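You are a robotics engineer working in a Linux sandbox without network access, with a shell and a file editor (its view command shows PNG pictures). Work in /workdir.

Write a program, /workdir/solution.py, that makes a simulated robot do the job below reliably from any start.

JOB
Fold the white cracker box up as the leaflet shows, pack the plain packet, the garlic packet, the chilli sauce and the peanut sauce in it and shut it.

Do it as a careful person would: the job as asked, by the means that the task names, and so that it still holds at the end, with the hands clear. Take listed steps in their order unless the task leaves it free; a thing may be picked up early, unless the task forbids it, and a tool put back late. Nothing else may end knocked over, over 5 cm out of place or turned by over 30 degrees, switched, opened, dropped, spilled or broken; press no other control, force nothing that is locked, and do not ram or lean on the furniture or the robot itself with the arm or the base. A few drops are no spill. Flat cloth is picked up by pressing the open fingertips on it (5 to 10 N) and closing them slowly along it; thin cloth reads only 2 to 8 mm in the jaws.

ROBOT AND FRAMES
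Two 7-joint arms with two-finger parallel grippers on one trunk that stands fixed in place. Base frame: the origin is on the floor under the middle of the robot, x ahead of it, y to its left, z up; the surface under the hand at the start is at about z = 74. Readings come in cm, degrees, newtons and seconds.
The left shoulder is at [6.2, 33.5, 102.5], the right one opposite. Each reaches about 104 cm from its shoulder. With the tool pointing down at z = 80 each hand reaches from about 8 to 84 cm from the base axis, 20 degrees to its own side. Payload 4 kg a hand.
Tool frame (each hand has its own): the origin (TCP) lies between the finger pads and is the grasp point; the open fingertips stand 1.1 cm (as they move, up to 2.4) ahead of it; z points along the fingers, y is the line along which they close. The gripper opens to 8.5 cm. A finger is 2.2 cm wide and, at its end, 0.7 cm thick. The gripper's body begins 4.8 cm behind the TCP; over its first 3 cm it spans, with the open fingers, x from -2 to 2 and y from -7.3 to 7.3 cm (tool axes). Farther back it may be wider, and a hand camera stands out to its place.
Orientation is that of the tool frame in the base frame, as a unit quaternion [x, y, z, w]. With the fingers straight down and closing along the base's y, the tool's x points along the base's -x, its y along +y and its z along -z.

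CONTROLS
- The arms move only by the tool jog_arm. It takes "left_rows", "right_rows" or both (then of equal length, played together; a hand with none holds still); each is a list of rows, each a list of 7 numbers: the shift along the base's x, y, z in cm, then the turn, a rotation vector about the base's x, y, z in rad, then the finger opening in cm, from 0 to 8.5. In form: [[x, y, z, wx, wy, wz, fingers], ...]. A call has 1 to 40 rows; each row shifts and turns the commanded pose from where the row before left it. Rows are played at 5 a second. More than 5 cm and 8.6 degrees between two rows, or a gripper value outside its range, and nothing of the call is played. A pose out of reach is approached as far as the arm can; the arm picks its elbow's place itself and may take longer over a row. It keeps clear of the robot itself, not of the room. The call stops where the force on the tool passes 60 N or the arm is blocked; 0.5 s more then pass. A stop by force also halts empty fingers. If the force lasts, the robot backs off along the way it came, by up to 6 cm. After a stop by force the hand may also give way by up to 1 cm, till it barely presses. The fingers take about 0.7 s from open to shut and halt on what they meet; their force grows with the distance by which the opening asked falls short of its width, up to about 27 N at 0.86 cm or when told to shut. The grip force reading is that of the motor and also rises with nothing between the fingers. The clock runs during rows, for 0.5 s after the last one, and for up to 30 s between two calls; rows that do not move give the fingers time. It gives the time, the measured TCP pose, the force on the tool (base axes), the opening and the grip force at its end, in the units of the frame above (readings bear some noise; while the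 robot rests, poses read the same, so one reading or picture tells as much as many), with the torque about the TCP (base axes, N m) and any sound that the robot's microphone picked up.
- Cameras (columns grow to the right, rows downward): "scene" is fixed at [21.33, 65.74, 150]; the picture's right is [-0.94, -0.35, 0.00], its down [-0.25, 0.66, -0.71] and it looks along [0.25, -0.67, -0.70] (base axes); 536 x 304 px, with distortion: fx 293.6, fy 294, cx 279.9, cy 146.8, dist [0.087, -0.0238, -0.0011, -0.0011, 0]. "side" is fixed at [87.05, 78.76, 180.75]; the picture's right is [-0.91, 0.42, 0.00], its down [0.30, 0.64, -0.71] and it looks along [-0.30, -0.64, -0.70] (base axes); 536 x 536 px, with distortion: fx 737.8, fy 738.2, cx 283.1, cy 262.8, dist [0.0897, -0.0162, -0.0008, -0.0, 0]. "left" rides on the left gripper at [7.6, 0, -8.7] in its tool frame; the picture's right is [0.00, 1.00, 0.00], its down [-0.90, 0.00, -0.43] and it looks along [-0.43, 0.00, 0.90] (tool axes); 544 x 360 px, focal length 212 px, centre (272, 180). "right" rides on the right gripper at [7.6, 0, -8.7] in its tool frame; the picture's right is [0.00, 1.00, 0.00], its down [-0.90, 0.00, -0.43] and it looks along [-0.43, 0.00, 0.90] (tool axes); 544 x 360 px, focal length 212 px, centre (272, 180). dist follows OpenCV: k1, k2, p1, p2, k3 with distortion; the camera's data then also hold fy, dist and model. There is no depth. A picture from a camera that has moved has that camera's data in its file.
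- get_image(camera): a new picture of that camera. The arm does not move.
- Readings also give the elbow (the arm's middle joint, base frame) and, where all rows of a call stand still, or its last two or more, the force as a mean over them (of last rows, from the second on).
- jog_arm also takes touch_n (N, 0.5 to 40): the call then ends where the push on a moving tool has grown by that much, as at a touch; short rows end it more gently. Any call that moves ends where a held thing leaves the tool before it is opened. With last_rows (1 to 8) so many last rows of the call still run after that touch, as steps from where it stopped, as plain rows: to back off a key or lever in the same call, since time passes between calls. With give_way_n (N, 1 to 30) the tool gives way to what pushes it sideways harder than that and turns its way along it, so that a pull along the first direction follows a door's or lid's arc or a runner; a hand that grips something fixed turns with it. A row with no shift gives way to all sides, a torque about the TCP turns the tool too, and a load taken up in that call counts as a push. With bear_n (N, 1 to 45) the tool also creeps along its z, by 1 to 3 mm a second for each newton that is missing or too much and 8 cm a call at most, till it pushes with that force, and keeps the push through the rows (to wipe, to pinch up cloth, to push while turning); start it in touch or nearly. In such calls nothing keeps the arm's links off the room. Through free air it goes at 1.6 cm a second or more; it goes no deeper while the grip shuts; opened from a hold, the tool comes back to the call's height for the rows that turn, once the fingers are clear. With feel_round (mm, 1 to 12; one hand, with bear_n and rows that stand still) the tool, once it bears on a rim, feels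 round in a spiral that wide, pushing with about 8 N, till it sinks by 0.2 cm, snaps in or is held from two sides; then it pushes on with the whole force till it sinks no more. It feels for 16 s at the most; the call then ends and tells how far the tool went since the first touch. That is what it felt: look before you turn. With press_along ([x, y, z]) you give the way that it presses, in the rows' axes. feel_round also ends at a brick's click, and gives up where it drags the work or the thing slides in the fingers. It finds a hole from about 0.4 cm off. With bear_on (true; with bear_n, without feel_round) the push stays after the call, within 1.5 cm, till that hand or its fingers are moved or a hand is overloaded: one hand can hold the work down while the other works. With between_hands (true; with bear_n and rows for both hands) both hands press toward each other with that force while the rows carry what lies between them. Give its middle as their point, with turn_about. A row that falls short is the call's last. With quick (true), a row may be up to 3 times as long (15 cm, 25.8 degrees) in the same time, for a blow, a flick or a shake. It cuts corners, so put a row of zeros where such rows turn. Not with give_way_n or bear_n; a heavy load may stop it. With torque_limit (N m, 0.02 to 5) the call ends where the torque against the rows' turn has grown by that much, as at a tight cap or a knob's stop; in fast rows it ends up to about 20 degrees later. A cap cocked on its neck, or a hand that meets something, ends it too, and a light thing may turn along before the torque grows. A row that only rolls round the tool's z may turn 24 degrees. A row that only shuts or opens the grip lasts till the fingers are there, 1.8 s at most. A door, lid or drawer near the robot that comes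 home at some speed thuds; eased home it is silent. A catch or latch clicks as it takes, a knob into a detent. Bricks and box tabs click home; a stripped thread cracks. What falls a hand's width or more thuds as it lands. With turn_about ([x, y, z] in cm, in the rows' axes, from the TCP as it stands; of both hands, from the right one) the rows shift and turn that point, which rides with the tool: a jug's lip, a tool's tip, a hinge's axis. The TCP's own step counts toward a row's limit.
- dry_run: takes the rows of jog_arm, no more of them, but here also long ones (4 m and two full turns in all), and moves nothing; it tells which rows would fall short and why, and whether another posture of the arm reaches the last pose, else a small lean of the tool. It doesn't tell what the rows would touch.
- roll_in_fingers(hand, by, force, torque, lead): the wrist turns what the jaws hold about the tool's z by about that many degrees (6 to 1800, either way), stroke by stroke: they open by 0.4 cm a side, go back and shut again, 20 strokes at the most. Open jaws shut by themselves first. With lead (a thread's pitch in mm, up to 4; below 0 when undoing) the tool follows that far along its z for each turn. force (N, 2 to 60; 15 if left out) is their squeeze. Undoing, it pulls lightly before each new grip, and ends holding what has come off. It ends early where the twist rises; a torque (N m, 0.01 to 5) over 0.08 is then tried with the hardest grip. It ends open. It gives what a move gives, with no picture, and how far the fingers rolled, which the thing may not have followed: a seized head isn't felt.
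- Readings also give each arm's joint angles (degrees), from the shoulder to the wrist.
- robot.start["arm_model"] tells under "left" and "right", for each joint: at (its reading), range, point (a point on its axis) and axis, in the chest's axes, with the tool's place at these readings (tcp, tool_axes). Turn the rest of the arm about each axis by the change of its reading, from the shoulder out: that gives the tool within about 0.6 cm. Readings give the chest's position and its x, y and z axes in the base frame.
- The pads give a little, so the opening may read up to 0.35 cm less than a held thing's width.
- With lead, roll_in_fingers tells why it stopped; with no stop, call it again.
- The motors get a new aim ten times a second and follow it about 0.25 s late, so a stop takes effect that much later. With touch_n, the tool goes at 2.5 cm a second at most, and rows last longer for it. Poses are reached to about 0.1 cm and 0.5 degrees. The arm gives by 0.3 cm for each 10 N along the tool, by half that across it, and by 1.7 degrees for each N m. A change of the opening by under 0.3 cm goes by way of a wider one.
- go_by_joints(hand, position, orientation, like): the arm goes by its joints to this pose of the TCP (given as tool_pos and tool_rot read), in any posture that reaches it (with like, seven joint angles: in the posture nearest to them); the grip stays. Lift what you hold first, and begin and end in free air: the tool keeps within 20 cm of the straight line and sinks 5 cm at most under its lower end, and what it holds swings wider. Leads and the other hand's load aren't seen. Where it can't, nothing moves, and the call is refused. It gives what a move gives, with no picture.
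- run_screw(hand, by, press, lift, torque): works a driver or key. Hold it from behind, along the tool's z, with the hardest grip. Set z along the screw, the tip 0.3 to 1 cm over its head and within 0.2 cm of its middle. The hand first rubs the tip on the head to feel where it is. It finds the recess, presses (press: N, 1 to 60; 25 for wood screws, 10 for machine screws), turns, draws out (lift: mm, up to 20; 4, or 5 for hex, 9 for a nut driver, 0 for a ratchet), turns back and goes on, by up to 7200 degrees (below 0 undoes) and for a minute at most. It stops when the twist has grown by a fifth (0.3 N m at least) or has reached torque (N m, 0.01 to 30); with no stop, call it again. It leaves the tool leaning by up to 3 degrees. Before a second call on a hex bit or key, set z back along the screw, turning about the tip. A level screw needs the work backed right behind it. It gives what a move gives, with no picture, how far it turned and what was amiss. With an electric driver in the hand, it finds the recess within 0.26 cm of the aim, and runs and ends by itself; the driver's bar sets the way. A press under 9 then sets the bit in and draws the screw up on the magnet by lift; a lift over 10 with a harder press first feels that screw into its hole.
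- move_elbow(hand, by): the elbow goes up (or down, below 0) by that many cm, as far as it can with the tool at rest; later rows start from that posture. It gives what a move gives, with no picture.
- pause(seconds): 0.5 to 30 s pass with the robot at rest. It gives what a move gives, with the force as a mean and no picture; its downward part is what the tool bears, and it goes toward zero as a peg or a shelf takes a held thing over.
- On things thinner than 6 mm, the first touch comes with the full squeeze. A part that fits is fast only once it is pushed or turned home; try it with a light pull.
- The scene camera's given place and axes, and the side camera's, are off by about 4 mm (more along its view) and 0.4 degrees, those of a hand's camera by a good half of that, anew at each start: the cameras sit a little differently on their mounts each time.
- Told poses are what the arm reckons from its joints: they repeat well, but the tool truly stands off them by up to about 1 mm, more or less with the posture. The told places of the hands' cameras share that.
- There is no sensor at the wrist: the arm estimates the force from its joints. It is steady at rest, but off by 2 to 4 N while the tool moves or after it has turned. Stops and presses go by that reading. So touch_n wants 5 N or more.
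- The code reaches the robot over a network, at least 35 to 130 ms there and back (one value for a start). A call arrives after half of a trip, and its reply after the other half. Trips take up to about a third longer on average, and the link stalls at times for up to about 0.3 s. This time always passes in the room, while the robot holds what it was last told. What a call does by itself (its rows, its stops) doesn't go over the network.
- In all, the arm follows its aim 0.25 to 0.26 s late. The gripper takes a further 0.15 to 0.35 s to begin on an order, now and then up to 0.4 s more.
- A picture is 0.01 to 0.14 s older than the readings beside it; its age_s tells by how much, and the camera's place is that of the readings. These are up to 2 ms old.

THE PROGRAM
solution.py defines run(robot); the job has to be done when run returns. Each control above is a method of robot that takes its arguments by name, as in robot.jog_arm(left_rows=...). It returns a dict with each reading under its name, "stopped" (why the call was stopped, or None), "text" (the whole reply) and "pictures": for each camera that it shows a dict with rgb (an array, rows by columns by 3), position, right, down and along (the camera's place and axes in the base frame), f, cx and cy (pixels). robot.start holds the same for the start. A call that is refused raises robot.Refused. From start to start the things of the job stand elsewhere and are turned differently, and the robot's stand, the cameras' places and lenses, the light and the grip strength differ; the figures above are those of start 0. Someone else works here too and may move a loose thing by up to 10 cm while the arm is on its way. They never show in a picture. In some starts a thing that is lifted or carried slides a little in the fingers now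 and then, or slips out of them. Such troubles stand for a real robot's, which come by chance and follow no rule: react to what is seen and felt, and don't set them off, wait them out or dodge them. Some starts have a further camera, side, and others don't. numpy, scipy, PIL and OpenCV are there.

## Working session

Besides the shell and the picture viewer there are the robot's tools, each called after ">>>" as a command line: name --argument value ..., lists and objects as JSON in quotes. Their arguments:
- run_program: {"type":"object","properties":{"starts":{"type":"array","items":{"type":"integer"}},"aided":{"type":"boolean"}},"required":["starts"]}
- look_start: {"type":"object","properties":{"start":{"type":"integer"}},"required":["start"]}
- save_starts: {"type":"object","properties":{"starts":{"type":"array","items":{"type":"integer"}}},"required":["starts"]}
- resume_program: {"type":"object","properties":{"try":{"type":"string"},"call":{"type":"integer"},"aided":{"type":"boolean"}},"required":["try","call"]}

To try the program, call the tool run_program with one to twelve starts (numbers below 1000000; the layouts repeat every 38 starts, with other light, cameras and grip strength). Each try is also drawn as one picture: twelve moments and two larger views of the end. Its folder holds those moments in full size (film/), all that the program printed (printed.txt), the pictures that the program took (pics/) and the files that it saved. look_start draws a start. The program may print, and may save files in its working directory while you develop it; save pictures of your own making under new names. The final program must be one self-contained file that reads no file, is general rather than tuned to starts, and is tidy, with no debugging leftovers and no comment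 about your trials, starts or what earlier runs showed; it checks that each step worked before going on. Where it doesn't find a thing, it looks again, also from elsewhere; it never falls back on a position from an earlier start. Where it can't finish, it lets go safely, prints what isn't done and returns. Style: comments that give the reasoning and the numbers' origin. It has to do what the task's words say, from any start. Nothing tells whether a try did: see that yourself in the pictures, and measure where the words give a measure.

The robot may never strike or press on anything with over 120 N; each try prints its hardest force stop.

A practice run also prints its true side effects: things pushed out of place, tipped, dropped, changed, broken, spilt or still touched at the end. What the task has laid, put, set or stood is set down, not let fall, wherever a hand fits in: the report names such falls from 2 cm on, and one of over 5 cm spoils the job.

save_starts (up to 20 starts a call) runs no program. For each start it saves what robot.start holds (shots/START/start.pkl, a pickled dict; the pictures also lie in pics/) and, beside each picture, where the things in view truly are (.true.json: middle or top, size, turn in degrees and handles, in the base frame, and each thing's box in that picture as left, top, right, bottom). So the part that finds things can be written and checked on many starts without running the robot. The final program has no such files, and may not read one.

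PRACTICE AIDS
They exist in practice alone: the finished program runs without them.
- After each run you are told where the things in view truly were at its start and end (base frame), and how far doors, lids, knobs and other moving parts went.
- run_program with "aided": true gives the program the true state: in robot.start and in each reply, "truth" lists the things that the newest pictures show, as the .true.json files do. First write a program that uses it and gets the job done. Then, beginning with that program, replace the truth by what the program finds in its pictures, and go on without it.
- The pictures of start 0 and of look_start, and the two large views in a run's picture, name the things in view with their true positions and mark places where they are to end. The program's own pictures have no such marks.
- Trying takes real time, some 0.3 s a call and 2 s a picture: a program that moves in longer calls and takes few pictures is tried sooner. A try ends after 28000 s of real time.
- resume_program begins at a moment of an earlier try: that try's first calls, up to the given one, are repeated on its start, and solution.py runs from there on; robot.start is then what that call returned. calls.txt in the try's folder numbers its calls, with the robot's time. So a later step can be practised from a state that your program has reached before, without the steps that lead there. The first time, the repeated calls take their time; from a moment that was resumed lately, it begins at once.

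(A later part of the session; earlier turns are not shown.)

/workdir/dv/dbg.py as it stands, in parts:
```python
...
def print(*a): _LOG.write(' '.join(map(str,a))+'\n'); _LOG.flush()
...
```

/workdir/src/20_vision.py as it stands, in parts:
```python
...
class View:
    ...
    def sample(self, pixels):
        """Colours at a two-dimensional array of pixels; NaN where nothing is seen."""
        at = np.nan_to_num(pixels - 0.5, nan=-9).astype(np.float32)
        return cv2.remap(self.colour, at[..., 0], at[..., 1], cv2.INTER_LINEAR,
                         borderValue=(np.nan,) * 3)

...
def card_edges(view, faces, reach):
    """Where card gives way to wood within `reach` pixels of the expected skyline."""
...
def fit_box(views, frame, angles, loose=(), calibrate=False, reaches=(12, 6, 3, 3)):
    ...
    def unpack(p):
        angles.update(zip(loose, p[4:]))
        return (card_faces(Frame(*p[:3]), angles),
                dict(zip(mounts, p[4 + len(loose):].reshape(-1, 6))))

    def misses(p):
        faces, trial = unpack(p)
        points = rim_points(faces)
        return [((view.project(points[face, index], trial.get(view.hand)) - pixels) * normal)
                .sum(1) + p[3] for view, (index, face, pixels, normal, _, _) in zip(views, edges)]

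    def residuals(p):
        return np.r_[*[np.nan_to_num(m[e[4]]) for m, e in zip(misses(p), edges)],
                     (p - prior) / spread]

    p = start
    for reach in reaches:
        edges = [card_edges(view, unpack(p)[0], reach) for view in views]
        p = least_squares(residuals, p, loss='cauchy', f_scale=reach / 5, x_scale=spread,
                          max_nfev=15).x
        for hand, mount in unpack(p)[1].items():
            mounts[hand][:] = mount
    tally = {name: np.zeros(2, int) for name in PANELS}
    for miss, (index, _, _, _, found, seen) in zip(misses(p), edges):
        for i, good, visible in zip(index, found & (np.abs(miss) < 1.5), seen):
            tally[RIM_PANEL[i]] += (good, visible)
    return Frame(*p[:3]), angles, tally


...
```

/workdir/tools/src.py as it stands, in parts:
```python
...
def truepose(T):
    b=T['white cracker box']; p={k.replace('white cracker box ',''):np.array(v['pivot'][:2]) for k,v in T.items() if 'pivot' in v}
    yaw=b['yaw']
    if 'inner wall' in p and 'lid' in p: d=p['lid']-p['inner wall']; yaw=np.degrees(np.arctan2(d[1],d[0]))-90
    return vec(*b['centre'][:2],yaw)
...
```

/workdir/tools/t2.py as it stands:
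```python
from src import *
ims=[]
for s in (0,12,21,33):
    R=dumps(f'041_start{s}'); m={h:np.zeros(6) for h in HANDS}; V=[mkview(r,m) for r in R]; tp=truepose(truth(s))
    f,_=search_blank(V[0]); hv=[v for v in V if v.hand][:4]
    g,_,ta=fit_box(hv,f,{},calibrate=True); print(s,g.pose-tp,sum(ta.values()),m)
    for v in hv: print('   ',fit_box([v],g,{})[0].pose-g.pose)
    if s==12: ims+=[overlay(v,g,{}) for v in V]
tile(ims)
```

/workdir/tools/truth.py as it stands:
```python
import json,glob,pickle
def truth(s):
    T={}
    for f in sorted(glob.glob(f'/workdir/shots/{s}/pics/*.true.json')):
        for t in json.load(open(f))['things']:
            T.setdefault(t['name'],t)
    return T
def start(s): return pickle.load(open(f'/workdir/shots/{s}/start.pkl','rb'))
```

```bash
cd /workdir && python3 - <<'E'
s=open('src/20_vision.py').read()
a=s.index("    def residuals(p):"); b=s.index("    tally = {name")
s=s[:a]+'''    def residuals(p):
        # Stray edges count less and less. Neighbouring samples share most of their error, so
        # each is given no more weight than that of a reading good to 3 pixels.
        miss = np.concatenate([np.nan_to_num(m[e[4]]) for m, e in zip(misses(p), edges)])
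        soft = reach / 5
        return np.r_[np.sign(miss) * soft * np.sqrt(np.log1p((miss / soft) ** 2)) / 3,
                     (p - prior) / spread]

    p = start
    for reach in reaches:
        edges = [card_edges(view, unpack(p)[0], reach) for view in views]
        p = least_squares(residuals, p, x_scale=spread, max_nfev=12).x
        for hand, mount in unpack(p)[1].items():
            mounts[hand][:] = mount
'''+s[b:]
s=s.replace("at = np.nan_to_num(pixels - 0.5, nan=-9)","at = np.nan_to_num(pixels - 0.25, nan=-9)")
open('src/20_vision.py','w').write(s)
E
cd tools; python3 t2.py; python3 - <<'E'
from src import *
for s in (0,12,21,33):
    T=truth(s); print([(k[18:],v['pivot'][:2],v['axis']) for k,v in T.items() if k.endswith(('lid','inner wall','flap'))], truepose(T))
E
```

```text
0 [-0.01 -0.14  0.2 ] [656 764] {'left': array([ 0.07,  0.05, -0.03,  0.04, -0.15,  0.01]), 'right': array([ 0.04,  0.09,  0.1 ,  0.09, -0.09,  0.02])}
    [ 0.   -0.05 -0.01]
    [-0.05  0.   -0.04]
    [-0.    0.03 -0.02]
    [0.02 0.   0.01]
12 [-0.16  0.02  0.01] [690 734] {'left': array([ 0.2 ,  0.21, -0.28,  0.14, -0.09, -0.01]), 'right': array([-0.05, -0.14, -0.45, -0.09,  0.17, -0.1 ])}
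    [ 0.03  0.06 -0.02]
    [ 0.05 -0.03 -0.05]
    [-0.   -0.02  0.  ]
    [-0.02 -0.    0.07]
21 [-0.25  0.1  -0.16] [664 766] {'left': array([ 0.03, -0.12,  0.3 , -0.09,  0.05, -0.06]), 'right': array([ 0.01, -0.06, -0.21, -0.02, -0.02,  0.03])}
    [-0.02  0.02  0.04]
    [-0.01  0.07  0.01]
    [ 0.02 -0.01 -0.03]
    [-0.   -0.02 -0.02]
33 [-0.07 -0.08 -0.19] [613 684] {'left': array([ 0.14,  0.02,  0.43,  0.08, -0.13, -0.09]), 'right': array([ 0.15,  0.08, -0.17,  0.15, -0.13, -0.11])}
    [0.02 0.01 0.03]
    [ 0.01 -0.11 -0.01]
    [-0.02 -0.02 -0.04]
    [-0.01  0.04  0.03]
[('lid', [40.9, 13.8], [0.99, 0.13, 0.0])] [42.6  1.   7. ]
[('inner wall', [52.2, -25.3], [-0.88, 0.47, 0.0]), ('lid', [64.6, -1.8], [0.88, -0.47, 0.0])] [ 58.5  -13.2  -27.82]
[('inner wall', [51.5, -8.8], [-0.89, -0.46, 0.0]), ('lid', [39.3, 14.9], [0.89, 0.46, 0.0])] [45.3   3.3  27.24]
[('inner wall', [62.7, -14.8], [-1.0, 0.07, 0.0]), ('lid', [64.5, 11.7], [1.0, -0.07, 0.0])] [63.6  -1.2  -3.89]
```

```bash
cd /workdir && ls && cat build && cat src/00_head.py src/10_model.py
```

```text
__pycache__
build
dev
dv
lg
mk
pics
pv
runs
shots
solution.py
src
start0
tools
view
#!/bin/bash
cd /workdir; if [ $# = 0 ]; then cat src/*.py > solution.py; else cat src/*.py dv/dbg.py "${@/#/dv/}" dv/zz.py > solution.py; fi; python3 -m py_compile solution.py
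"""Fold the cracker box, pack the four goods in it and shut it.

Lengths are cm, angles degrees, forces newtons. Most places are given in the box's
frame: the origin lies on the table under the middle of the box's floor, y points to
the lid, z up, and x to the side that is farther from the robot.
"""
import cv2
import numpy as np
from scipy.optimize import least_squares
from scipy.spatial.transform import Rotation as Rot

EX, EY, UP = np.eye(3)
DOWN = -UP
TABLE_Z = 74.0      # height of the surface under the hands, as the job states it
HANDS = ('left', 'right')


class Trouble(Exception):
    """A step did not work and could not be put right."""


def vec(*parts):
    return np.array(parts, float)


def unit(v):
    return np.asarray(v, float) / np.linalg.norm(v)


def cs(angle):
    return np.cos(np.radians(angle)), np.sin(np.radians(angle))


def wrap(angle, period=360.0):
    return (angle + period / 2) % period - period / 2


def turn(axis, angle):
    return Rot.from_rotvec(unit(axis) * np.radians(angle))


def tool(fingers, camera):
    """Orientation with the fingers along one direction and the camera towards another."""
    z = unit(fingers)
    x = unit(camera - z * (camera @ z))
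    return Rot.from_matrix(np.column_stack([x, np.cross(z, x), z]))


class Frame:
    """A place and a heading on the table."""

    def __init__(self, x, y, yaw):
        self.pose = vec(x, y, yaw)
        self.origin = vec(x, y, TABLE_Z)
        self.yaw = yaw
        self.rot = turn(UP, yaw)

    def world(self, points):
        return self.origin + self.rot.apply(points)

    def local(self, points):
        return self.rot.inv().apply(np.asarray(points) - self.origin)


# ---------------------------------------------------------------------------------------
# The blank. Its measures were read off pictures of the flat card.
# ---------------------------------------------------------------------------------------

CARD = 0.3          # thickness; the creases lie at half of it
SIDE_X, SIDE_LEN = 9.65, 4.85
EAR_Y = 7.8
FRONT_Y, TOP_Y, INNER_Y, TABS_Y = -8.15, -12.97, -13.64, -18.35
BACK_Y, LID_Y, FLAP_Y, FLAP_LEN = 8.17, 12.98, 28.23, 4.05
WING_X, WING_LEN = 9.19, 4.05
WALL_TOP = 5.1      # height of the folded walls
NEAR, FAR = -1, 1   # the sign of x on the two sides of the box


def _strip(y0, half0, y1, half1):
    return [(-half0, y0), (half0, y0), (half1, y1), (-half1, y1)]


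def _panels():
    """name: (parent, point on the crease, direction away from it, convex outline)"""
    panels = {
        'floor': (None, None, None, _strip(FRONT_Y, SIDE_X, BACK_Y, SIDE_X)),
        'front': ('floor', EY * FRONT_Y, -EY, _strip(TOP_Y, 9.6, FRONT_Y, 9.6)),
        'top': ('front', EY * TOP_Y, -EY, _strip(INNER_Y, 9.45, TOP_Y, 9.45)),
        'inner': ('top', EY * INNER_Y, -EY, _strip(TABS_Y, 9.1, INNER_Y, 9.4)),
        'back': ('floor', EY * BACK_Y, EY, _strip(BACK_Y, 9.6, LID_Y, 9.6)),
        'lid': ('back', EY * LID_Y, EY, _strip(LID_Y, 9.25, FLAP_Y, 9.25)),
        'flap': ('lid', EY * FLAP_Y, EY, _strip(FLAP_Y, 8.8, FLAP_Y + FLAP_LEN, 7.6)),
    }
    for s in (NEAR, FAR):
        def mirrored(points):
            return [(s * x, y) for x, y in points]
        edge = SIDE_X + SIDE_LEN
        panels['side', s] = ('floor', EX * s * SIDE_X, EX * s, mirrored(
            [(SIDE_X, -EAR_Y), (edge, -EAR_Y), (edge, EAR_Y), (SIDE_X, EAR_Y)]))
        panels['front ear', s] = (('side', s), -EY * EAR_Y, -EY, mirrored(
            [(9.9, -EAR_Y), (14.3, -EAR_Y), (14.3, -11.9), (13.3, -13.85), (9.9, -13.85)]))
        panels['back ear', s] = (('side', s), EY * EAR_Y, EY, mirrored(
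            [(9.9, EAR_Y), (14.3, EAR_Y), (14.3, 11.35), (13.3, 13.35), (9.9, 13.35)]))
        panels['tab', s] = ('inner', None, None, mirrored(
            [(3.7, TABS_Y), (6.9, TABS_Y), (6.7, TABS_Y - 0.28), (3.9, TABS_Y - 0.28)]))
        panels['wing', s] = ('lid', EX * s * WING_X, EX * s, mirrored(
            [(WING_X, 13.4), (10.4, 13.9), (11.2, 14.6), (12.5, 16.4), (13.24, 17.9),
             (13.24, 26.1), (WING_X, 27.6)]))
    return panels


PANELS = _panels()


def card_faces(frame, angles):
    """Both faces of every panel in the base frame, for the given crease angles."""
    moved, faces = {None: (frame.rot.as_matrix(), frame.origin)}, {}
    for name, (parent, crease, outward, outline) in PANELS.items():
        rot, shift = moved[parent]
        if angles.get(name):
            fold = turn(np.cross(outward, UP), angles[name]).as_matrix()
            pivot = crease + UP * CARD / 2
            rot, shift = rot @ fold, shift + rot @ (pivot - fold @ pivot)
        moved[name] = rot, shift
        flat = np.array([[(x, y, z) for x, y in outline] for z in (0.0, CARD)])
        faces[name] = flat @ rot.T + shift
    return faces


def lid_point(back, lid, along, inside=0.0):
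    """(y, z) of a point of the lid, so far from its crease and so far off its inner face."""
    (c1, s1), (c2, s2) = cs(back), cs(back + lid)
    wall = LID_Y - BACK_Y
    return (BACK_Y + wall * c1 + along * c2 - inside * s2,
            CARD / 2 + wall * s1 + along * s2 + inside * c2)
```

```bash
cd /workdir && cat src/20_vision.py
```

```text
# ---------------------------------------------------------------------------------------
# Seeing. Ratios of the colour channels do not change in shadow: log(R/B) is about 0.6
# higher on the wooden table than on the white card, whatever the light's cast.
# ---------------------------------------------------------------------------------------

# Where the open or shut fingers can be in a hand camera's picture (columns, rows).
OWN_FINGERS = np.array([[(0, 360), (0, 275), (120, 250), (160, 200), (200, 205), (195, 300),
                         (349, 300), (344, 205), (384, 200), (424, 250), (544, 275), (544, 360)],
                        [(0, 360), (0, 330), (130, 285), (215, 250), (245, 205), (260, 205),
                         (284, 205), (299, 205), (329, 250), (414, 285), (544, 330), (544, 360)]])
MAP_STEP = 0.5      # cell size of the views from above
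MAP_X, MAP_Y = np.meshgrid(np.arange(10, 110, MAP_STEP), np.arange(-70, 100, MAP_STEP),
                           indexing='ij')
MAP = np.dstack([MAP_X, MAP_Y, np.full_like(MAP_X, TABLE_Z)])


class View:
    """A picture with its camera. `mount` corrects a hand camera's told place."""

    def __init__(self, picture, hand=None, opening=0.0, mount=None):
        self.hand, self.told = hand, picture
        self.mount = np.zeros(6) if mount is None else mount
        self.axes = np.array([picture['right'], picture['down'], picture['along']], float)
        self.focal = vec(picture['f'], picture.get('fy') or picture['f'])
        self.centre = vec(picture['cx'], picture['cy'])
        log = np.log(cv2.GaussianBlur(picture['rgb'].astype(np.float32), (0, 0), 0.7) + 4)
        # Channels: warmth, redness (green against the mean of red and blue), brightness.
        self.colour = np.dstack([log[..., 0] - log[..., 2],
                                 (log[..., 0] + log[..., 2]) / 2 - log[..., 1], log.mean(2)])
        if hand:
            own = np.zeros(log.shape[:2], np.uint8)
            cv2.fillPoly(own, list(OWN_FINGERS[slice(1, 2) if opening < 1 else slice(0, 1)]), 1)
            if 1 <= opening < 8:
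                own[200:] = 1
            self.colour[own > 0] = np.nan

    def place(self, mount=None):
        mount = self.mount if mount is None else mount
        return (self.told['position'] + mount[:3] @ self.axes,
                Rot.from_rotvec(np.radians(mount[3:])).as_matrix() @ self.axes)

    def project(self, points, mount=None):
        eye, axes = self.place(mount)
        local = (points - eye) @ axes.T
        depth = np.where(local[..., 2] > 1, local[..., 2], np.nan)
        x, y = local[..., 0] / depth, local[..., 1] / depth
        if self.told.get('dist') is not None:
            k1, k2, p1, p2, k3 = self.told['dist']
            r = x * x + y * y
            r = np.where(r < 2.2, r, np.nan)    # farther out the lens formula folds back
            gain = 1 + k1 * r + k2 * r ** 2 + k3 * r ** 3
            x, y = (x * gain + 2 * p1 * x * y + p2 * (r + 2 * x * x),
                    y * gain + p1 * (r + 2 * y * y) + 2 * p2 * x * y)
        return np.stack([x, y], -1) * self.focal + self.centre

    def sample(self, pixels):
        """Colours at a two-dimensional array of pixels; NaN where nothing is seen."""
        at = np.nan_to_num(pixels - 0.25, nan=-9).astype(np.float32)
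        return cv2.remap(self.colour, at[..., 0], at[..., 1], cv2.INTER_LINEAR,
                         borderValue=(np.nan,) * 3)

    def at(self, points):
        return self.sample(self.project(points))


def paint(polygons):
    """Mask on the map's grid of polygons given in the base frame."""
    mask = np.zeros(MAP_X.shape, np.uint8)
    for polygon in polygons:
        cells = (polygon[:, :2] - MAP[0, 0, :2]) / MAP_STEP
        cv2.fillConvexPoly(mask, np.round(cells[:, ::-1] * 16).astype(np.int32), 1, shift=4)
    return mask


def footprint(frame, angles):
    return paint(faces[1] for faces in card_faces(frame, angles).values())


def grown(mask, by):
    size = 2 * int(round(by / MAP_STEP)) + 1
    return cv2.dilate(mask, cv2.getStructuringElement(cv2.MORPH_ELLIPSE, (size, size)))


def search_blank(view):
    """Rough pose of the flat blank anywhere in a view, and how well it matches (0 to 1)."""
    warmth = view.at(MAP + UP * CARD)[::2, ::2, 0]
    known = np.isfinite(warmth)
    if known.sum() < 500:
        return None, 0.0
    low, high = np.percentile(warmth[known], (12, 85))
    pale = np.nan_to_num(np.clip(2.5 * ((low + high) / 2 - warmth) / (high - low), -1, 1))
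    reach, best = 37, (None, 0.0)   # the blank with its border lies within 37 of the origin
    pale = np.pad(pale.astype(np.float32), reach)
    middle = np.array(MAP_X.shape) // 4
    for yaw in np.arange(-180, 180, 3.0):
        inside = footprint(Frame(*MAP[2 * middle[0], 2 * middle[1], :2], yaw), {})
        border = grown(inside, 2.5) - inside
        # Card inside and wood all round weigh the same, so a white wall scores nothing.
        pattern = cv2.blur(inside / inside.sum() - border / border.sum(), (2, 2))[::2, ::2] * 2
        pattern = pattern[middle[0] - reach:middle[0] + reach + 1,
                          middle[1] - reach:middle[1] + reach + 1]
        score = cv2.matchTemplate(pale, pattern.astype(np.float32), cv2.TM_CCORR)
        i, j = np.unravel_index(score.argmax(), score.shape)
        if score[i, j] > best[1]:
            best = Frame(*MAP[2 * i, 2 * j, :2], yaw), float(score[i, j])
    return best


def _rim_samples():
    """Points about 0.7 apart on every panel's outline, as weights of its corners."""
    weights = {}
    for name, (_, _, _, outline) in PANELS.items():
        corners, eye = np.array(outline), np.eye(len(outline))
        at, along = [], []
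        for a in range(len(corners)):
            b = (a + 1) % len(corners)
            count = int(np.linalg.norm(corners[b] - corners[a]) / 0.7)
            for t in (np.arange(count) + 1) / (count + 1):
                at.append(eye[a] * (1 - t) + eye[b] * t)
                along.append((eye[b] - eye[a]) / np.linalg.norm(corners[b] - corners[a]))
        weights[name] = np.array(at), np.array(along)
    return weights


RIM = _rim_samples()
RIM_PANEL = [name for name, (at, _) in RIM.items() for _ in at]


def rim_points(faces):
    return np.concatenate([RIM[name][0] @ both for name, both in faces.items()], axis=1)


def behind_card(eye, points, faces):
    """Which of the rays from the eye through the points meet the card."""
    rays, hit = points - eye, np.zeros(len(points), bool)
    for both in faces.values():
        for face in both:
            sides = rays @ np.cross(face - eye, np.roll(face, -1, 0) - eye).T
            hit |= (sides > 0).all(1) | (sides < 0).all(1)
    return hit


def skyline(view, faces):
    """The rim samples that bound the box in a view: index, face, pixel, outward normal."""
    eye, _ = view.place()
    points = rim_points(faces)
    along = np.concatenate([RIM[name][1] @ both[0] for name, both in faces.items()])
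    middles = np.array([faces[name].mean((0, 1)) for name in RIM_PANEL])
    out = np.cross(points[0] - eye, along)
    out *= (np.sign(((points[0] - middles) * out).sum(1)) / np.linalg.norm(out, axis=1))[:, None]
    face = (((points[1] - points[0]) * out).sum(1) > 0).astype(int)
    index = np.arange(len(face))
    points = points[face, index]
    pixels = view.project(points)
    tangent = view.project(points + along * 0.1) - pixels
    normal = tangent[:, ::-1] * (1, -1) / np.linalg.norm(tangent, axis=1)[:, None]
    normal *= np.sign(((view.project(points + out * 0.1) - pixels) * normal).sum(1))[:, None]
    keep = np.isfinite(normal).all(1)
    for beyond in (0.08, 0.6):
        keep &= ~behind_card(eye, points + out * beyond, faces)
    return index[keep], face[keep], pixels[keep], normal[keep]


def card_edges(view, faces, reach):
    """Where card gives way to wood within `reach` pixels of the expected skyline."""
    index, face, pixels, normal = skyline(view, faces)
    if not len(index):
        return index, face, pixels, normal, np.zeros(0, bool), np.zeros(0, bool)
    steps = np.arange(-reach - 3, reach + 3.1, 0.5)
    colour = view.sample(pixels[:, None] + steps[:, None] * normal[:, None])
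    warmth, light = colour[..., 0], colour[..., 2]
    count = len(steps) - 12

    def band(values, start):
        return sum(values[:, start + k:start + k + count] for k in range(6)) / 6
    rise = band(warmth, 7) - band(warmth, 0)
    seen = np.isfinite(rise[:, count // 2])
    # The other hand is as colourless as card, but much darker than the wood beside it.
    rise = np.where(band(light, 0) > band(light, 7) - 0.45, np.nan_to_num(rise), 0)
    best = np.clip((rise - 0.004 * np.abs(steps[6:-6])).argmax(1), 1, count - 2)
    rows = np.arange(len(best))
    before, peak, after = (rise[rows, best + k] for k in (-1, 0, 1))
    found = (peak > 0.2) & (peak >= before) & (peak >= after)
    offset = steps[best + 6] + 0.25 * (before - after) / np.minimum(before - 2 * peak + after, -1e-6)
    return index, face, pixels + offset[:, None] * normal, normal, found, seen


def fit_box(views, frame, angles, loose=(), calibrate=False, reaches=(12, 6, 3, 3)):
    """Fit the box's outline to views of one moment.

    `loose` names crease angles to measure as well; with `calibrate` the mounts of the hand
    cameras are corrected in place. Gives frame, angles and, for each panel, the number of
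    its rim samples that were matched and that were in view.
    """
    loose, angles = list(loose), dict(angles)
    mounts = {v.hand: v.mount for v in views if v.hand} if calibrate else {}
    start = np.r_[frame.pose, BLEED, [angles.get(n, 0.0) for n in loose], *mounts.values()]
    prior = np.r_[start[:4 + len(loose)], np.zeros(6 * len(mounts))]
    # Spreads: pose, bleed (pixels), angles, and mounts as the job gives them (0.25, 0.25).
    spread = np.r_[3, 3, 8, 0.3, [30] * len(loose), [0.25] * 6 * len(mounts)]

    def unpack(p):
        angles.update(zip(loose, p[4:]))
        return (card_faces(Frame(*p[:3]), angles),
                dict(zip(mounts, p[4 + len(loose):].reshape(-1, 6))))

    def misses(p):
        faces, trial = unpack(p)
        points = rim_points(faces)
        return [((view.project(points[face, index], trial.get(view.hand)) - pixels) * normal)
                .sum(1) + p[3] for view, (index, face, pixels, normal, _, _) in zip(views, edges)]

    def residuals(p):
        # Stray edges count less and less. Neighbouring samples share most of their error, so
        # each is given no more weight than that of a reading good to 3 pixels.
        miss = np.concatenate([np.nan_to_num(m[e[4]]) for m, e in zip(misses(p), edges)])
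        soft = reach / 5
        return np.r_[np.sign(miss) * soft * np.sqrt(np.log1p((miss / soft) ** 2)) / 3,
                     (p - prior) / spread]

    p = start
    for reach in reaches:
        edges = [card_edges(view, unpack(p)[0], reach) for view in views]
        p = least_squares(residuals, p, x_scale=spread, max_nfev=12).x
        for hand, mount in unpack(p)[1].items():
            mounts[hand][:] = mount
    tally = {name: np.zeros(2, int) for name in PANELS}
    for miss, (index, _, _, _, found, seen) in zip(misses(p), edges):
        for i, good, visible in zip(index, found & (np.abs(miss) < 1.5), seen):
            tally[RIM_PANEL[i]] += (good, visible)
    return Frame(*p[:3]), angles, tally


BLEED = 0.5     # pixels by which bright card seems to reach beyond its edge
```

```bash
cd /workdir && cat src/30_arms.py
```

```text
# ---------------------------------------------------------------------------------------
# Moving.
# ---------------------------------------------------------------------------------------

FINGER_HALF = 1.1       # half the width of a finger, along the tool's x
FINGER_BACK = 0.75      # thickness of a fingertip, along the tool's y
WRIST_LENGTH = 31.0     # from the wrist's centre to the TCP
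ARM_REACH = 73.0        # from the shoulder to the wrist's centre, with the arm stretched
LINK_RADIUS = 7.0


def tips_ahead(opening):
    """How far the fingertips stand ahead of the TCP: they swing on links 5.7 long."""
    return 2.4 + 5.715 * (np.sqrt(1 - (opening / 11.43 - 0.103) ** 2) - 0.9947)


class Pose:
    def __init__(self, position, rot, opening=0.0):
        self.position, self.rot, self.opening = np.asarray(position, float), rot, opening

    def moved(self, by=(0, 0, 0), opening=None):
        return Pose(self.position + by, self.rot, self.opening if opening is None else opening)


class Chain:
    """Kinematics of one arm; joint angles in radians."""

    def __init__(self, start, hand):
        model, chest = start['arm_model'][hand], np.array(start['chest position'])
        axes = np.array(start['chest axes'])
        self.zero, self.limit = np.radians(model['at']), np.radians(model['range'])
        self.points = np.array(model['point']) @ axes + chest
        self.axes = np.array([unit(a) for a in model['axis']]) @ axes
        self.tcp = np.array(model['tcp']) @ axes + chest
        self.tool = Rot.from_matrix((np.array(model['tool_axes']) @ axes).T).as_matrix()
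        self.shoulder = self.points[1]

    def forward(self, q):
        rot, shift, points, axes = np.eye(3), np.zeros(3), [], []
        steps = Rot.from_rotvec(self.axes * (q - self.zero)[:, None]).as_matrix()
        for point, axis, step in zip(self.points, self.axes, steps):
            points.append(rot @ point + shift)
            axes.append(rot @ axis)
            rot, shift = rot @ step, shift + rot @ (point - step @ point)
        return rot @ self.tcp + shift, rot @ self.tool, np.array(points), np.array(axes)

    def solve(self, pose, swivel):
        """Joint angles for a pose, elbow up, with the upper arm turned by `swivel`; or None."""
        goal = pose.rot.as_matrix()
        wrist = pose.position - WRIST_LENGTH * goal[:, 2] - self.shoulder
        heading = np.arctan2(wrist[1], wrist[0]) * self.axes[0, 2]
        q = vec(heading, 0.5, 0, 1.4, 0, 1.2, 0)
        _, rot, _, axes = self.forward(q)
        q[6] = np.arctan2(np.cross(rot[:, 0], goal[:, 0]) @ axes[6], rot[:, 0] @ goal[:, 0])
        for _ in range(40):
            tcp, rot, points, axes = self.forward(q)
            miss = np.r_[(pose.position - tcp) / 30, Rot.from_matrix(goal @ rot.T).as_rotvec(),
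                         swivel - q[2]]
            if np.abs(miss).max() < 2e-3:
                return wrap(q, 2 * np.pi)
            jacobian = np.vstack([np.cross(axes, tcp - points).T / 30, axes.T, np.eye(7)[2]])
            step = jacobian.T @ np.linalg.solve(jacobian @ jacobian.T + 1e-4 * np.eye(7), miss)
            q += step * min(1, 0.4 / np.abs(step).max())
        return None

    def body(self, q):
        """Points along the upper arm, the forearm and the wrist."""
        tcp, rot, points, _ = self.forward(q)
        knots = [points[1], points[3], points[5], tcp - 14 * rot[:, 2]]
        return np.concatenate([np.linspace(a, b, 8)[1:] for a, b in zip(knots, knots[1:])])

    def stretch(self, pose):
        return np.linalg.norm(pose.position - pose.rot.apply(UP) * WRIST_LENGTH - self.shoulder)


class Arms:
    """The robot, with the commanded poses that its relative rows add up to."""

    def __init__(self, robot):
        self.robot, self.state = robot, dict(robot.start)
        self.chain = {hand: Chain(robot.start, hand) for hand in HANDS}
        self.aim = {hand: self.pose(hand) for hand in HANDS}
        self.mount = {hand: np.zeros(6) for hand in HANDS}
        self.wall = None    # (inward normal, offset) of the wall at the table's end
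        self.heard = ''

    def pose(self, hand):
        return Pose(self.state[hand + '_tool_pos'], Rot.from_quat(self.state[hand + '_tool_rot']),
                    float(np.clip(self.state[hand + '_opening'], 0, 8.5)))

    def force(self, hand):
        return np.array(self.state[hand + '_wrist_force'], float)

    def joints(self, hand):
        return np.radians(self.state[hand + '_joint angles'])

    def call(self, name, **arguments):
        reply = getattr(self.robot, name)(**arguments)
        self.state.update(reply)
        self.heard += ''.join(line for line in reply['text'].splitlines()
                              if line.startswith('heard'))
        return reply

    def view(self, camera):
        picture = self.call('get_image', camera=camera)['pictures'][camera]
        if camera in HANDS:
            return View(picture, camera, self.pose(camera).opening, self.mount[camera])
        return View(picture)

    def wait(self, seconds):
        self.call('pause', seconds=seconds)

    def sync(self, hand):
        self.aim[hand] = self.pose(hand).moved(opening=self.aim[hand].opening)

    def jog(self, hand, *path, step=3.5, swing=8.0, still=0, **options):
        """Follow a path of poses; a stop that was not asked for raises Trouble."""
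        rows, last = [], self.aim[hand]
        for pose in path:
            shift, spin = pose.position - last.position, (pose.rot * last.rot.inv()).as_rotvec()
            count = int(max(np.linalg.norm(shift) / step, np.degrees(np.linalg.norm(spin)) / swing)
                        - 1e-6) + 1
            for opening in np.linspace(last.opening, pose.opening, count + 1)[1:]:
                rows.append([*map(float, np.r_[shift, spin] / count), float(opening)])
            last = pose
        rows += [[0.0] * 6 + [float(last.opening)]] * (still + (not rows))
        for first in range(0, len(rows), 40):
            stopped = self.call('jog_arm', **{hand + '_rows': rows[first:first + 40]},
                                **options)['stopped']
            if stopped:
                break
        self.aim[hand] = last
        if stopped or options:
            self.sync(hand)
        if stopped and 'touch_n' not in options:
            raise Trouble(f'the {hand} hand was stopped: {stopped}')
        return stopped

    def press(self, hand, force, direction, *path, still=0, **options):
        self.jog(hand, *path, still=still, bear_n=force,
                 press_along=[float(d) for d in direction], **options)

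    def leave(self, hand, by, opening=None):
        """Move out of a contact. The commanded pose lies up to 2 deeper than the measured one."""
        self.sync(hand)
        self.jog(hand, self.aim[hand].moved(by, opening))
        self.sync(hand)

    def posture(self, hand, pose):
        """The joint angles for a pose that keep best clear of limits, wall and other arm."""
        chain = self.chain[hand]
        other = HANDS[hand == 'left']
        other_body = self.chain[other].body(self.joints(other))[5:]
        best, least = None, np.inf
        for swivel in np.radians(np.arange(-60, 61, 12)):
            q = chain.solve(pose, swivel)
            if q is None:
                continue
            room = np.degrees(np.minimum(q - chain.limit[:, 0], chain.limit[:, 1] - q))
            if room.min() < 1:
                continue
            body = chain.body(q)
            apart = np.linalg.norm(body[:, None] - other_body, axis=2).min(1)
            cost = (abs(swivel) + (np.clip(20 - room, 0, None) ** 2).sum() / 100
                    + (np.clip(2 * LINK_RADIUS + 8 - apart, 0, None) ** 2).sum() / 100)
            if self.wall:
                gap = (body[:12, :2] @ self.wall[0]).min() - self.wall[1]
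                cost += max(0, LINK_RADIUS + 9 - gap) ** 2 / 10
            if cost < least:
                best, least = q, cost
        return best

    def by_joints(self, hand, pose, q):
        stopped = self.call('go_by_joints', hand=hand, position=pose.position.tolist(),
                            orientation=pose.rot.as_quat().tolist(),
                            like=np.degrees(q).tolist())['stopped']
        self.sync(hand)
        if stopped:
            raise Trouble(f'the {hand} hand was stopped: {stopped}')

    def travel(self, hand, *path, height=12.0):
        """Up to `height` over the table, across in a well-chosen posture, and down the path."""
        goal, top = path[0], TABLE_Z + height
        q = self.posture(hand, goal)
        if q is None:
            raise Trouble(f'the {hand} hand cannot reach its place')
        now = self.aim[hand]
        raised = now.moved(UP * max(0, top - now.position[2]))
        above = goal.moved(UP * max(0, top - goal.position[2]))
        if (goal.rot * now.rot.inv()).magnitude() < 0.2 and abs(q - self.joints(hand))[2] < 0.25:
            self.jog(hand, raised, above, *path)
        else:
            if raised.position[2] > now.position[2] + 0.5:
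                self.jog(hand, raised)
            self.by_joints(hand, above, q)
            self.jog(hand, above, *path)
        if np.linalg.norm(self.pose(hand).position - path[-1].position) > 1.0:
            self.sync(hand)
            raise Trouble(f'the {hand} hand fell short of its place')
```

```bash
cd /workdir && cat dev/lib.py | head -150; echo ------; cat dev/prim.py
```

```text
import re, numpy as np, cv2
from scipy.spatial.transform import Rotation as Rot, Slerp
np.set_printoptions(precision=2, suppress=True, linewidth=200)
_LOG=open('log.txt','w')
_J=open('jog.txt','w')
def print(*a): _LOG.write(' '.join(map(str,a))+'\n'); _LOG.flush()
A=lambda *a: np.array(a,float)
def unit(v): v=np.asarray(v,float); return v/np.linalg.norm(v)
def frame(z,x=None,y=None):
    z=unit(z)
    if x is not None:
        x=np.asarray(x,float); x=unit(x-z*(x@z)); y=np.cross(z,x)
    else:
        y=np.asarray(y,float); y=unit(y-z*(y@z)); x=np.cross(y,z)
    return Rot.from_matrix(np.column_stack([x,y,z]))
def rot(ax,deg): return Rot.from_rotvec(unit(ax)*np.radians(deg))
def ahead(g):
    return 2.4+5.715*(np.sqrt(1-(g/11.43-0.103)**2)-0.9947)
SHORT={'left side':'LS','right side':'RS','left front ear':'LFE','right front ear':'RFE','left back ear':'LBE','right back ear':'RBE','front wall':'FW','wall top':'WT','inner wall':'IW','back wall':'BW','lid':'LID','left lid wing':'LW','right lid wing':'RW','lid flap':'FL'}
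class Bot:
    def __init__(s,robot):
        s.r=robot; s.st=dict(robot.start); s.cmd={}; s.T={}; s.seen={}
        for h in('left','right'): s.sync(h); 
        s.g={h:min(8.5,max(0,s.st[h+'_opening'])) for h in('left','right')}
        for h in s.g:
            if s.g[h]<0.15: s.g[h]=0
        s.take(robot.start)
    def pos(s,h): return np.array(s.st[h+'_tool_pos'],float)
    def ori(s,h): return Rot.from_quat(s.st[h+'_tool_rot'])
    def force(s,h): return np.array(s.st[h+'_wrist_force'],float)
    def sync(s,h): s.cmd[h]=(s.pos(h),s.ori(h))
    def take(s,r):
        s.st.update(r)
        for l in r.get('text','').split('\n'):
            if l and not re.match(r'(left|right)_|chest|time|(left|right) joints allow|taken|stops so far',l): print('  TEXT',l[:150])
        if r.get('truth'):
            tr=r['truth']; tr=tr['things'] if isinstance(tr,dict) else tr
            s.Tnew={t['name'].replace('white cracker box ',''):t for t in tr}; s.T.update(s.Tnew)
        return r
    def boxframe(s):
        b=s.T['white cracker box']; s.c=A(b['centre'][0],b['centre'][1],74.0)
        if 'left side' in s.T and 'right side' in s.T and 0:
            d=np.array(s.T['right side']['pivot'])-s.T['left side']['pivot']; yaw=np.degrees(np.arctan2(d[1],d[0]))
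        else: yaw=b['yaw']
        s.B=rot([0,0,1],yaw)
    def W(s,p): return s.c+s.B.apply(p)
    def toB(s,p): return s.B.inv().apply(np.asarray(p)-s.c)
    def tip(s,h): return s.toB(s.pos(h)+s.ori(h).apply([0,0,ahead(s.st[h+'_opening'])]))
    def P(s,tip,R,g=0,off=(0,0,0)):
        """pose in box frame of fingertip point -> world TCP pose"""
        Rw=s.B*R
        return (s.W(tip)-Rw.apply(A(0,0,ahead(g))+off),Rw,g)
    def rows(s,h,way,step,turn):
        p,R=s.cmd[h]; g=s.g[h]; out=[]
        for (q,Q,f) in way:
            d=q-p; w=(Q*R.inv()).as_rotvec()
            n=max(1,int(np.ceil(max(np.linalg.norm(d)/step,np.degrees(np.linalg.norm(w))/turn)-1e-6)))
            for i in range(n): out.append([*(d/n),*(w/n),float(np.clip(g+(f-g)*(i+1)/n,0,8.5))])
            p,R,g=q,Q,f
        return out
    def go(s,step=3.0,turn=7.5,still=0,left=None,right=None,**kw):
        ways={h:(w if isinstance(w,list) else [w]) for h,w in(('left',left),('right',right)) if w is not None}
        rows={h:s.rows(h,w,step,turn) for h,w in ways.items()}
        n=max(map(len,rows.values()))+still
        for h in rows: rows[h]+= [[0]*6+[rows[h][-1][6]]]*(n-len(rows[h]))
        for i in range(0,n,40):
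            q0={h:s.st[h+'_joint angles'] for h in rows}
            r=s.take(s.r.jog_arm(**{h+'_rows':[list(map(float,x)) for x in v[i:i+40]] for h,v in rows.items()},**kw))
            if not kw and not r['stopped']:
                for h in rows: _J.write(repr((h,list(map(float,q0[h])),[list(map(float,x)) for x in rows[h][i:i+40]],list(map(float,r[h+'_joint angles']))))+'\n'); _J.flush()
            if r['stopped']: break
        for h,w in ways.items():
            s.g[h]=w[-1][2]
            if r['stopped'] or kw: s.sync(h)
            else:
                s.cmd[h]=w[-1][:2]
                e=np.linalg.norm(s.pos(h)-w[-1][0]); a=np.degrees((s.ori(h)*w[-1][1].inv()).magnitude())
                if e>1.2 or a>5: print('  !short',h,round(e,1),round(a,1),r['text'][:0]); s.sync(h)
        if r['stopped'] and 'touch_n' not in kw: s.log('STOP','side'); raise RuntimeError('stop')
        return r
    def shift(s,h,d,g=None,**kw):
        p,R=s.cmd[h]; return s.go(**{h:(p+s.B.apply(d),R,s.g[h] if g is None else g)},**kw)
    def pic(s,c): return s.take(s.r.get_image(camera=c))['pictures'][c]
    def log(s,tag,cam=None):
        if cam: s.pic(cam)
        t=s.Tnew if hasattr(s,'Tnew') else {}
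        b=t.get('white cracker box')
        print(f"[{tag}] ",' '.join(f"{h[0].upper()}({','.join(f'{v:.2f}' for v in s.tip(h))}) F({','.join(str(int(round(v))) for v in s.B.inv().apply(s.force(h)))}) g{s.st[h+'_opening']:.1f}" for h in('left','right')),
          '|',' '.join(f"{v}={t[k]['now']:.0f}" for k,v in SHORT.items() if k in t and abs(t[k]['now']-s.seen.get(k,0))>0.9 and [s.seen.__setitem__(k,t[k]['now'])]), (f"box({','.join(f'{v:.1f}' for v in s.toB(b['centre']))}) y{b['yaw']:.0f} t{b['tilt']}" if b else ''))
------

UP=A(0,0,1); DOWN=-UP; EX=A(1,0,0); EY=A(0,1,0)
cs=lambda d:(np.cos(np.radians(d)),np.sin(np.radians(d)))
def press(b,h,F,d,way=None,still=3,**kw):
    way=way or [(*b.cmd[h],b.g[h])]
    return b.go(**{h:way},still=still,bear_n=F,press_along=list(map(float,b.B.apply(d))),**kw)
def hop(b,h,pose,z=9):
    """up, across, down"""
    p,R=b.cmd[h]; top=b.c[2]+z+2.4
    if np.linalg.norm(p[:2]-pose[0][:2])<0.3 and (R*pose[1].inv()).magnitude()<0.05: return [pose]
    up=(A(p[0],p[1],max(p[2],top)),R,b.g[h]); b.cmd[h]=up[:2]
    w=b.swing(h,(A(*pose[0][:2],max(top,pose[0][2])),pose[1],pose[2])); b.cmd[h]=(p,R)
    return [up]+w+[pose]
def hold(b,h,pt,R,F=35,g=8.5):
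    b.go(**{h:hop(b,h,b.P([pt[0],pt[1],1.3],R,g))})
    press(b,h,F,DOWN,bear_on=True)
def lift(b,h,H,u,L,R,F,t0,t1,dt=3,gap=0.6,log=False):
    """friction lift with the narrow side of closed pads"""
    start=H+u*(L+gap+1.1)
    b.go(**{h:hop(b,h,b.P(start+UP*0.5,R),z=b.tip(h)[2]+0.5 if t0 else 9)})
    b.shift(h,[0,0,-1.0],touch_n=6,step=0.2); b.log('down')
    press(b,h,F,-u,still=2); b.log('bear')
    p0=b.tip(h); c0,s0=cs(t0)
    def arc(t): c,s=cs(t); return b.P(p0+u*L*(c-c0)+UP*L*(s-s0),R)
    ts=np.arange(t0+dt,t1+0.1,dt)
    for part in (np.array_split(ts,log) if log else [ts]):
        press(b,h,F,-u,[arc(t) for t in part],still=0); b.log(f'arc {part[-1]}')
def corner(H,u,t,r):
    c,s=cs(t); return H+u*(r*c+0.15*s+1.1)+UP*(0.15+r*s-0.15*c)
```

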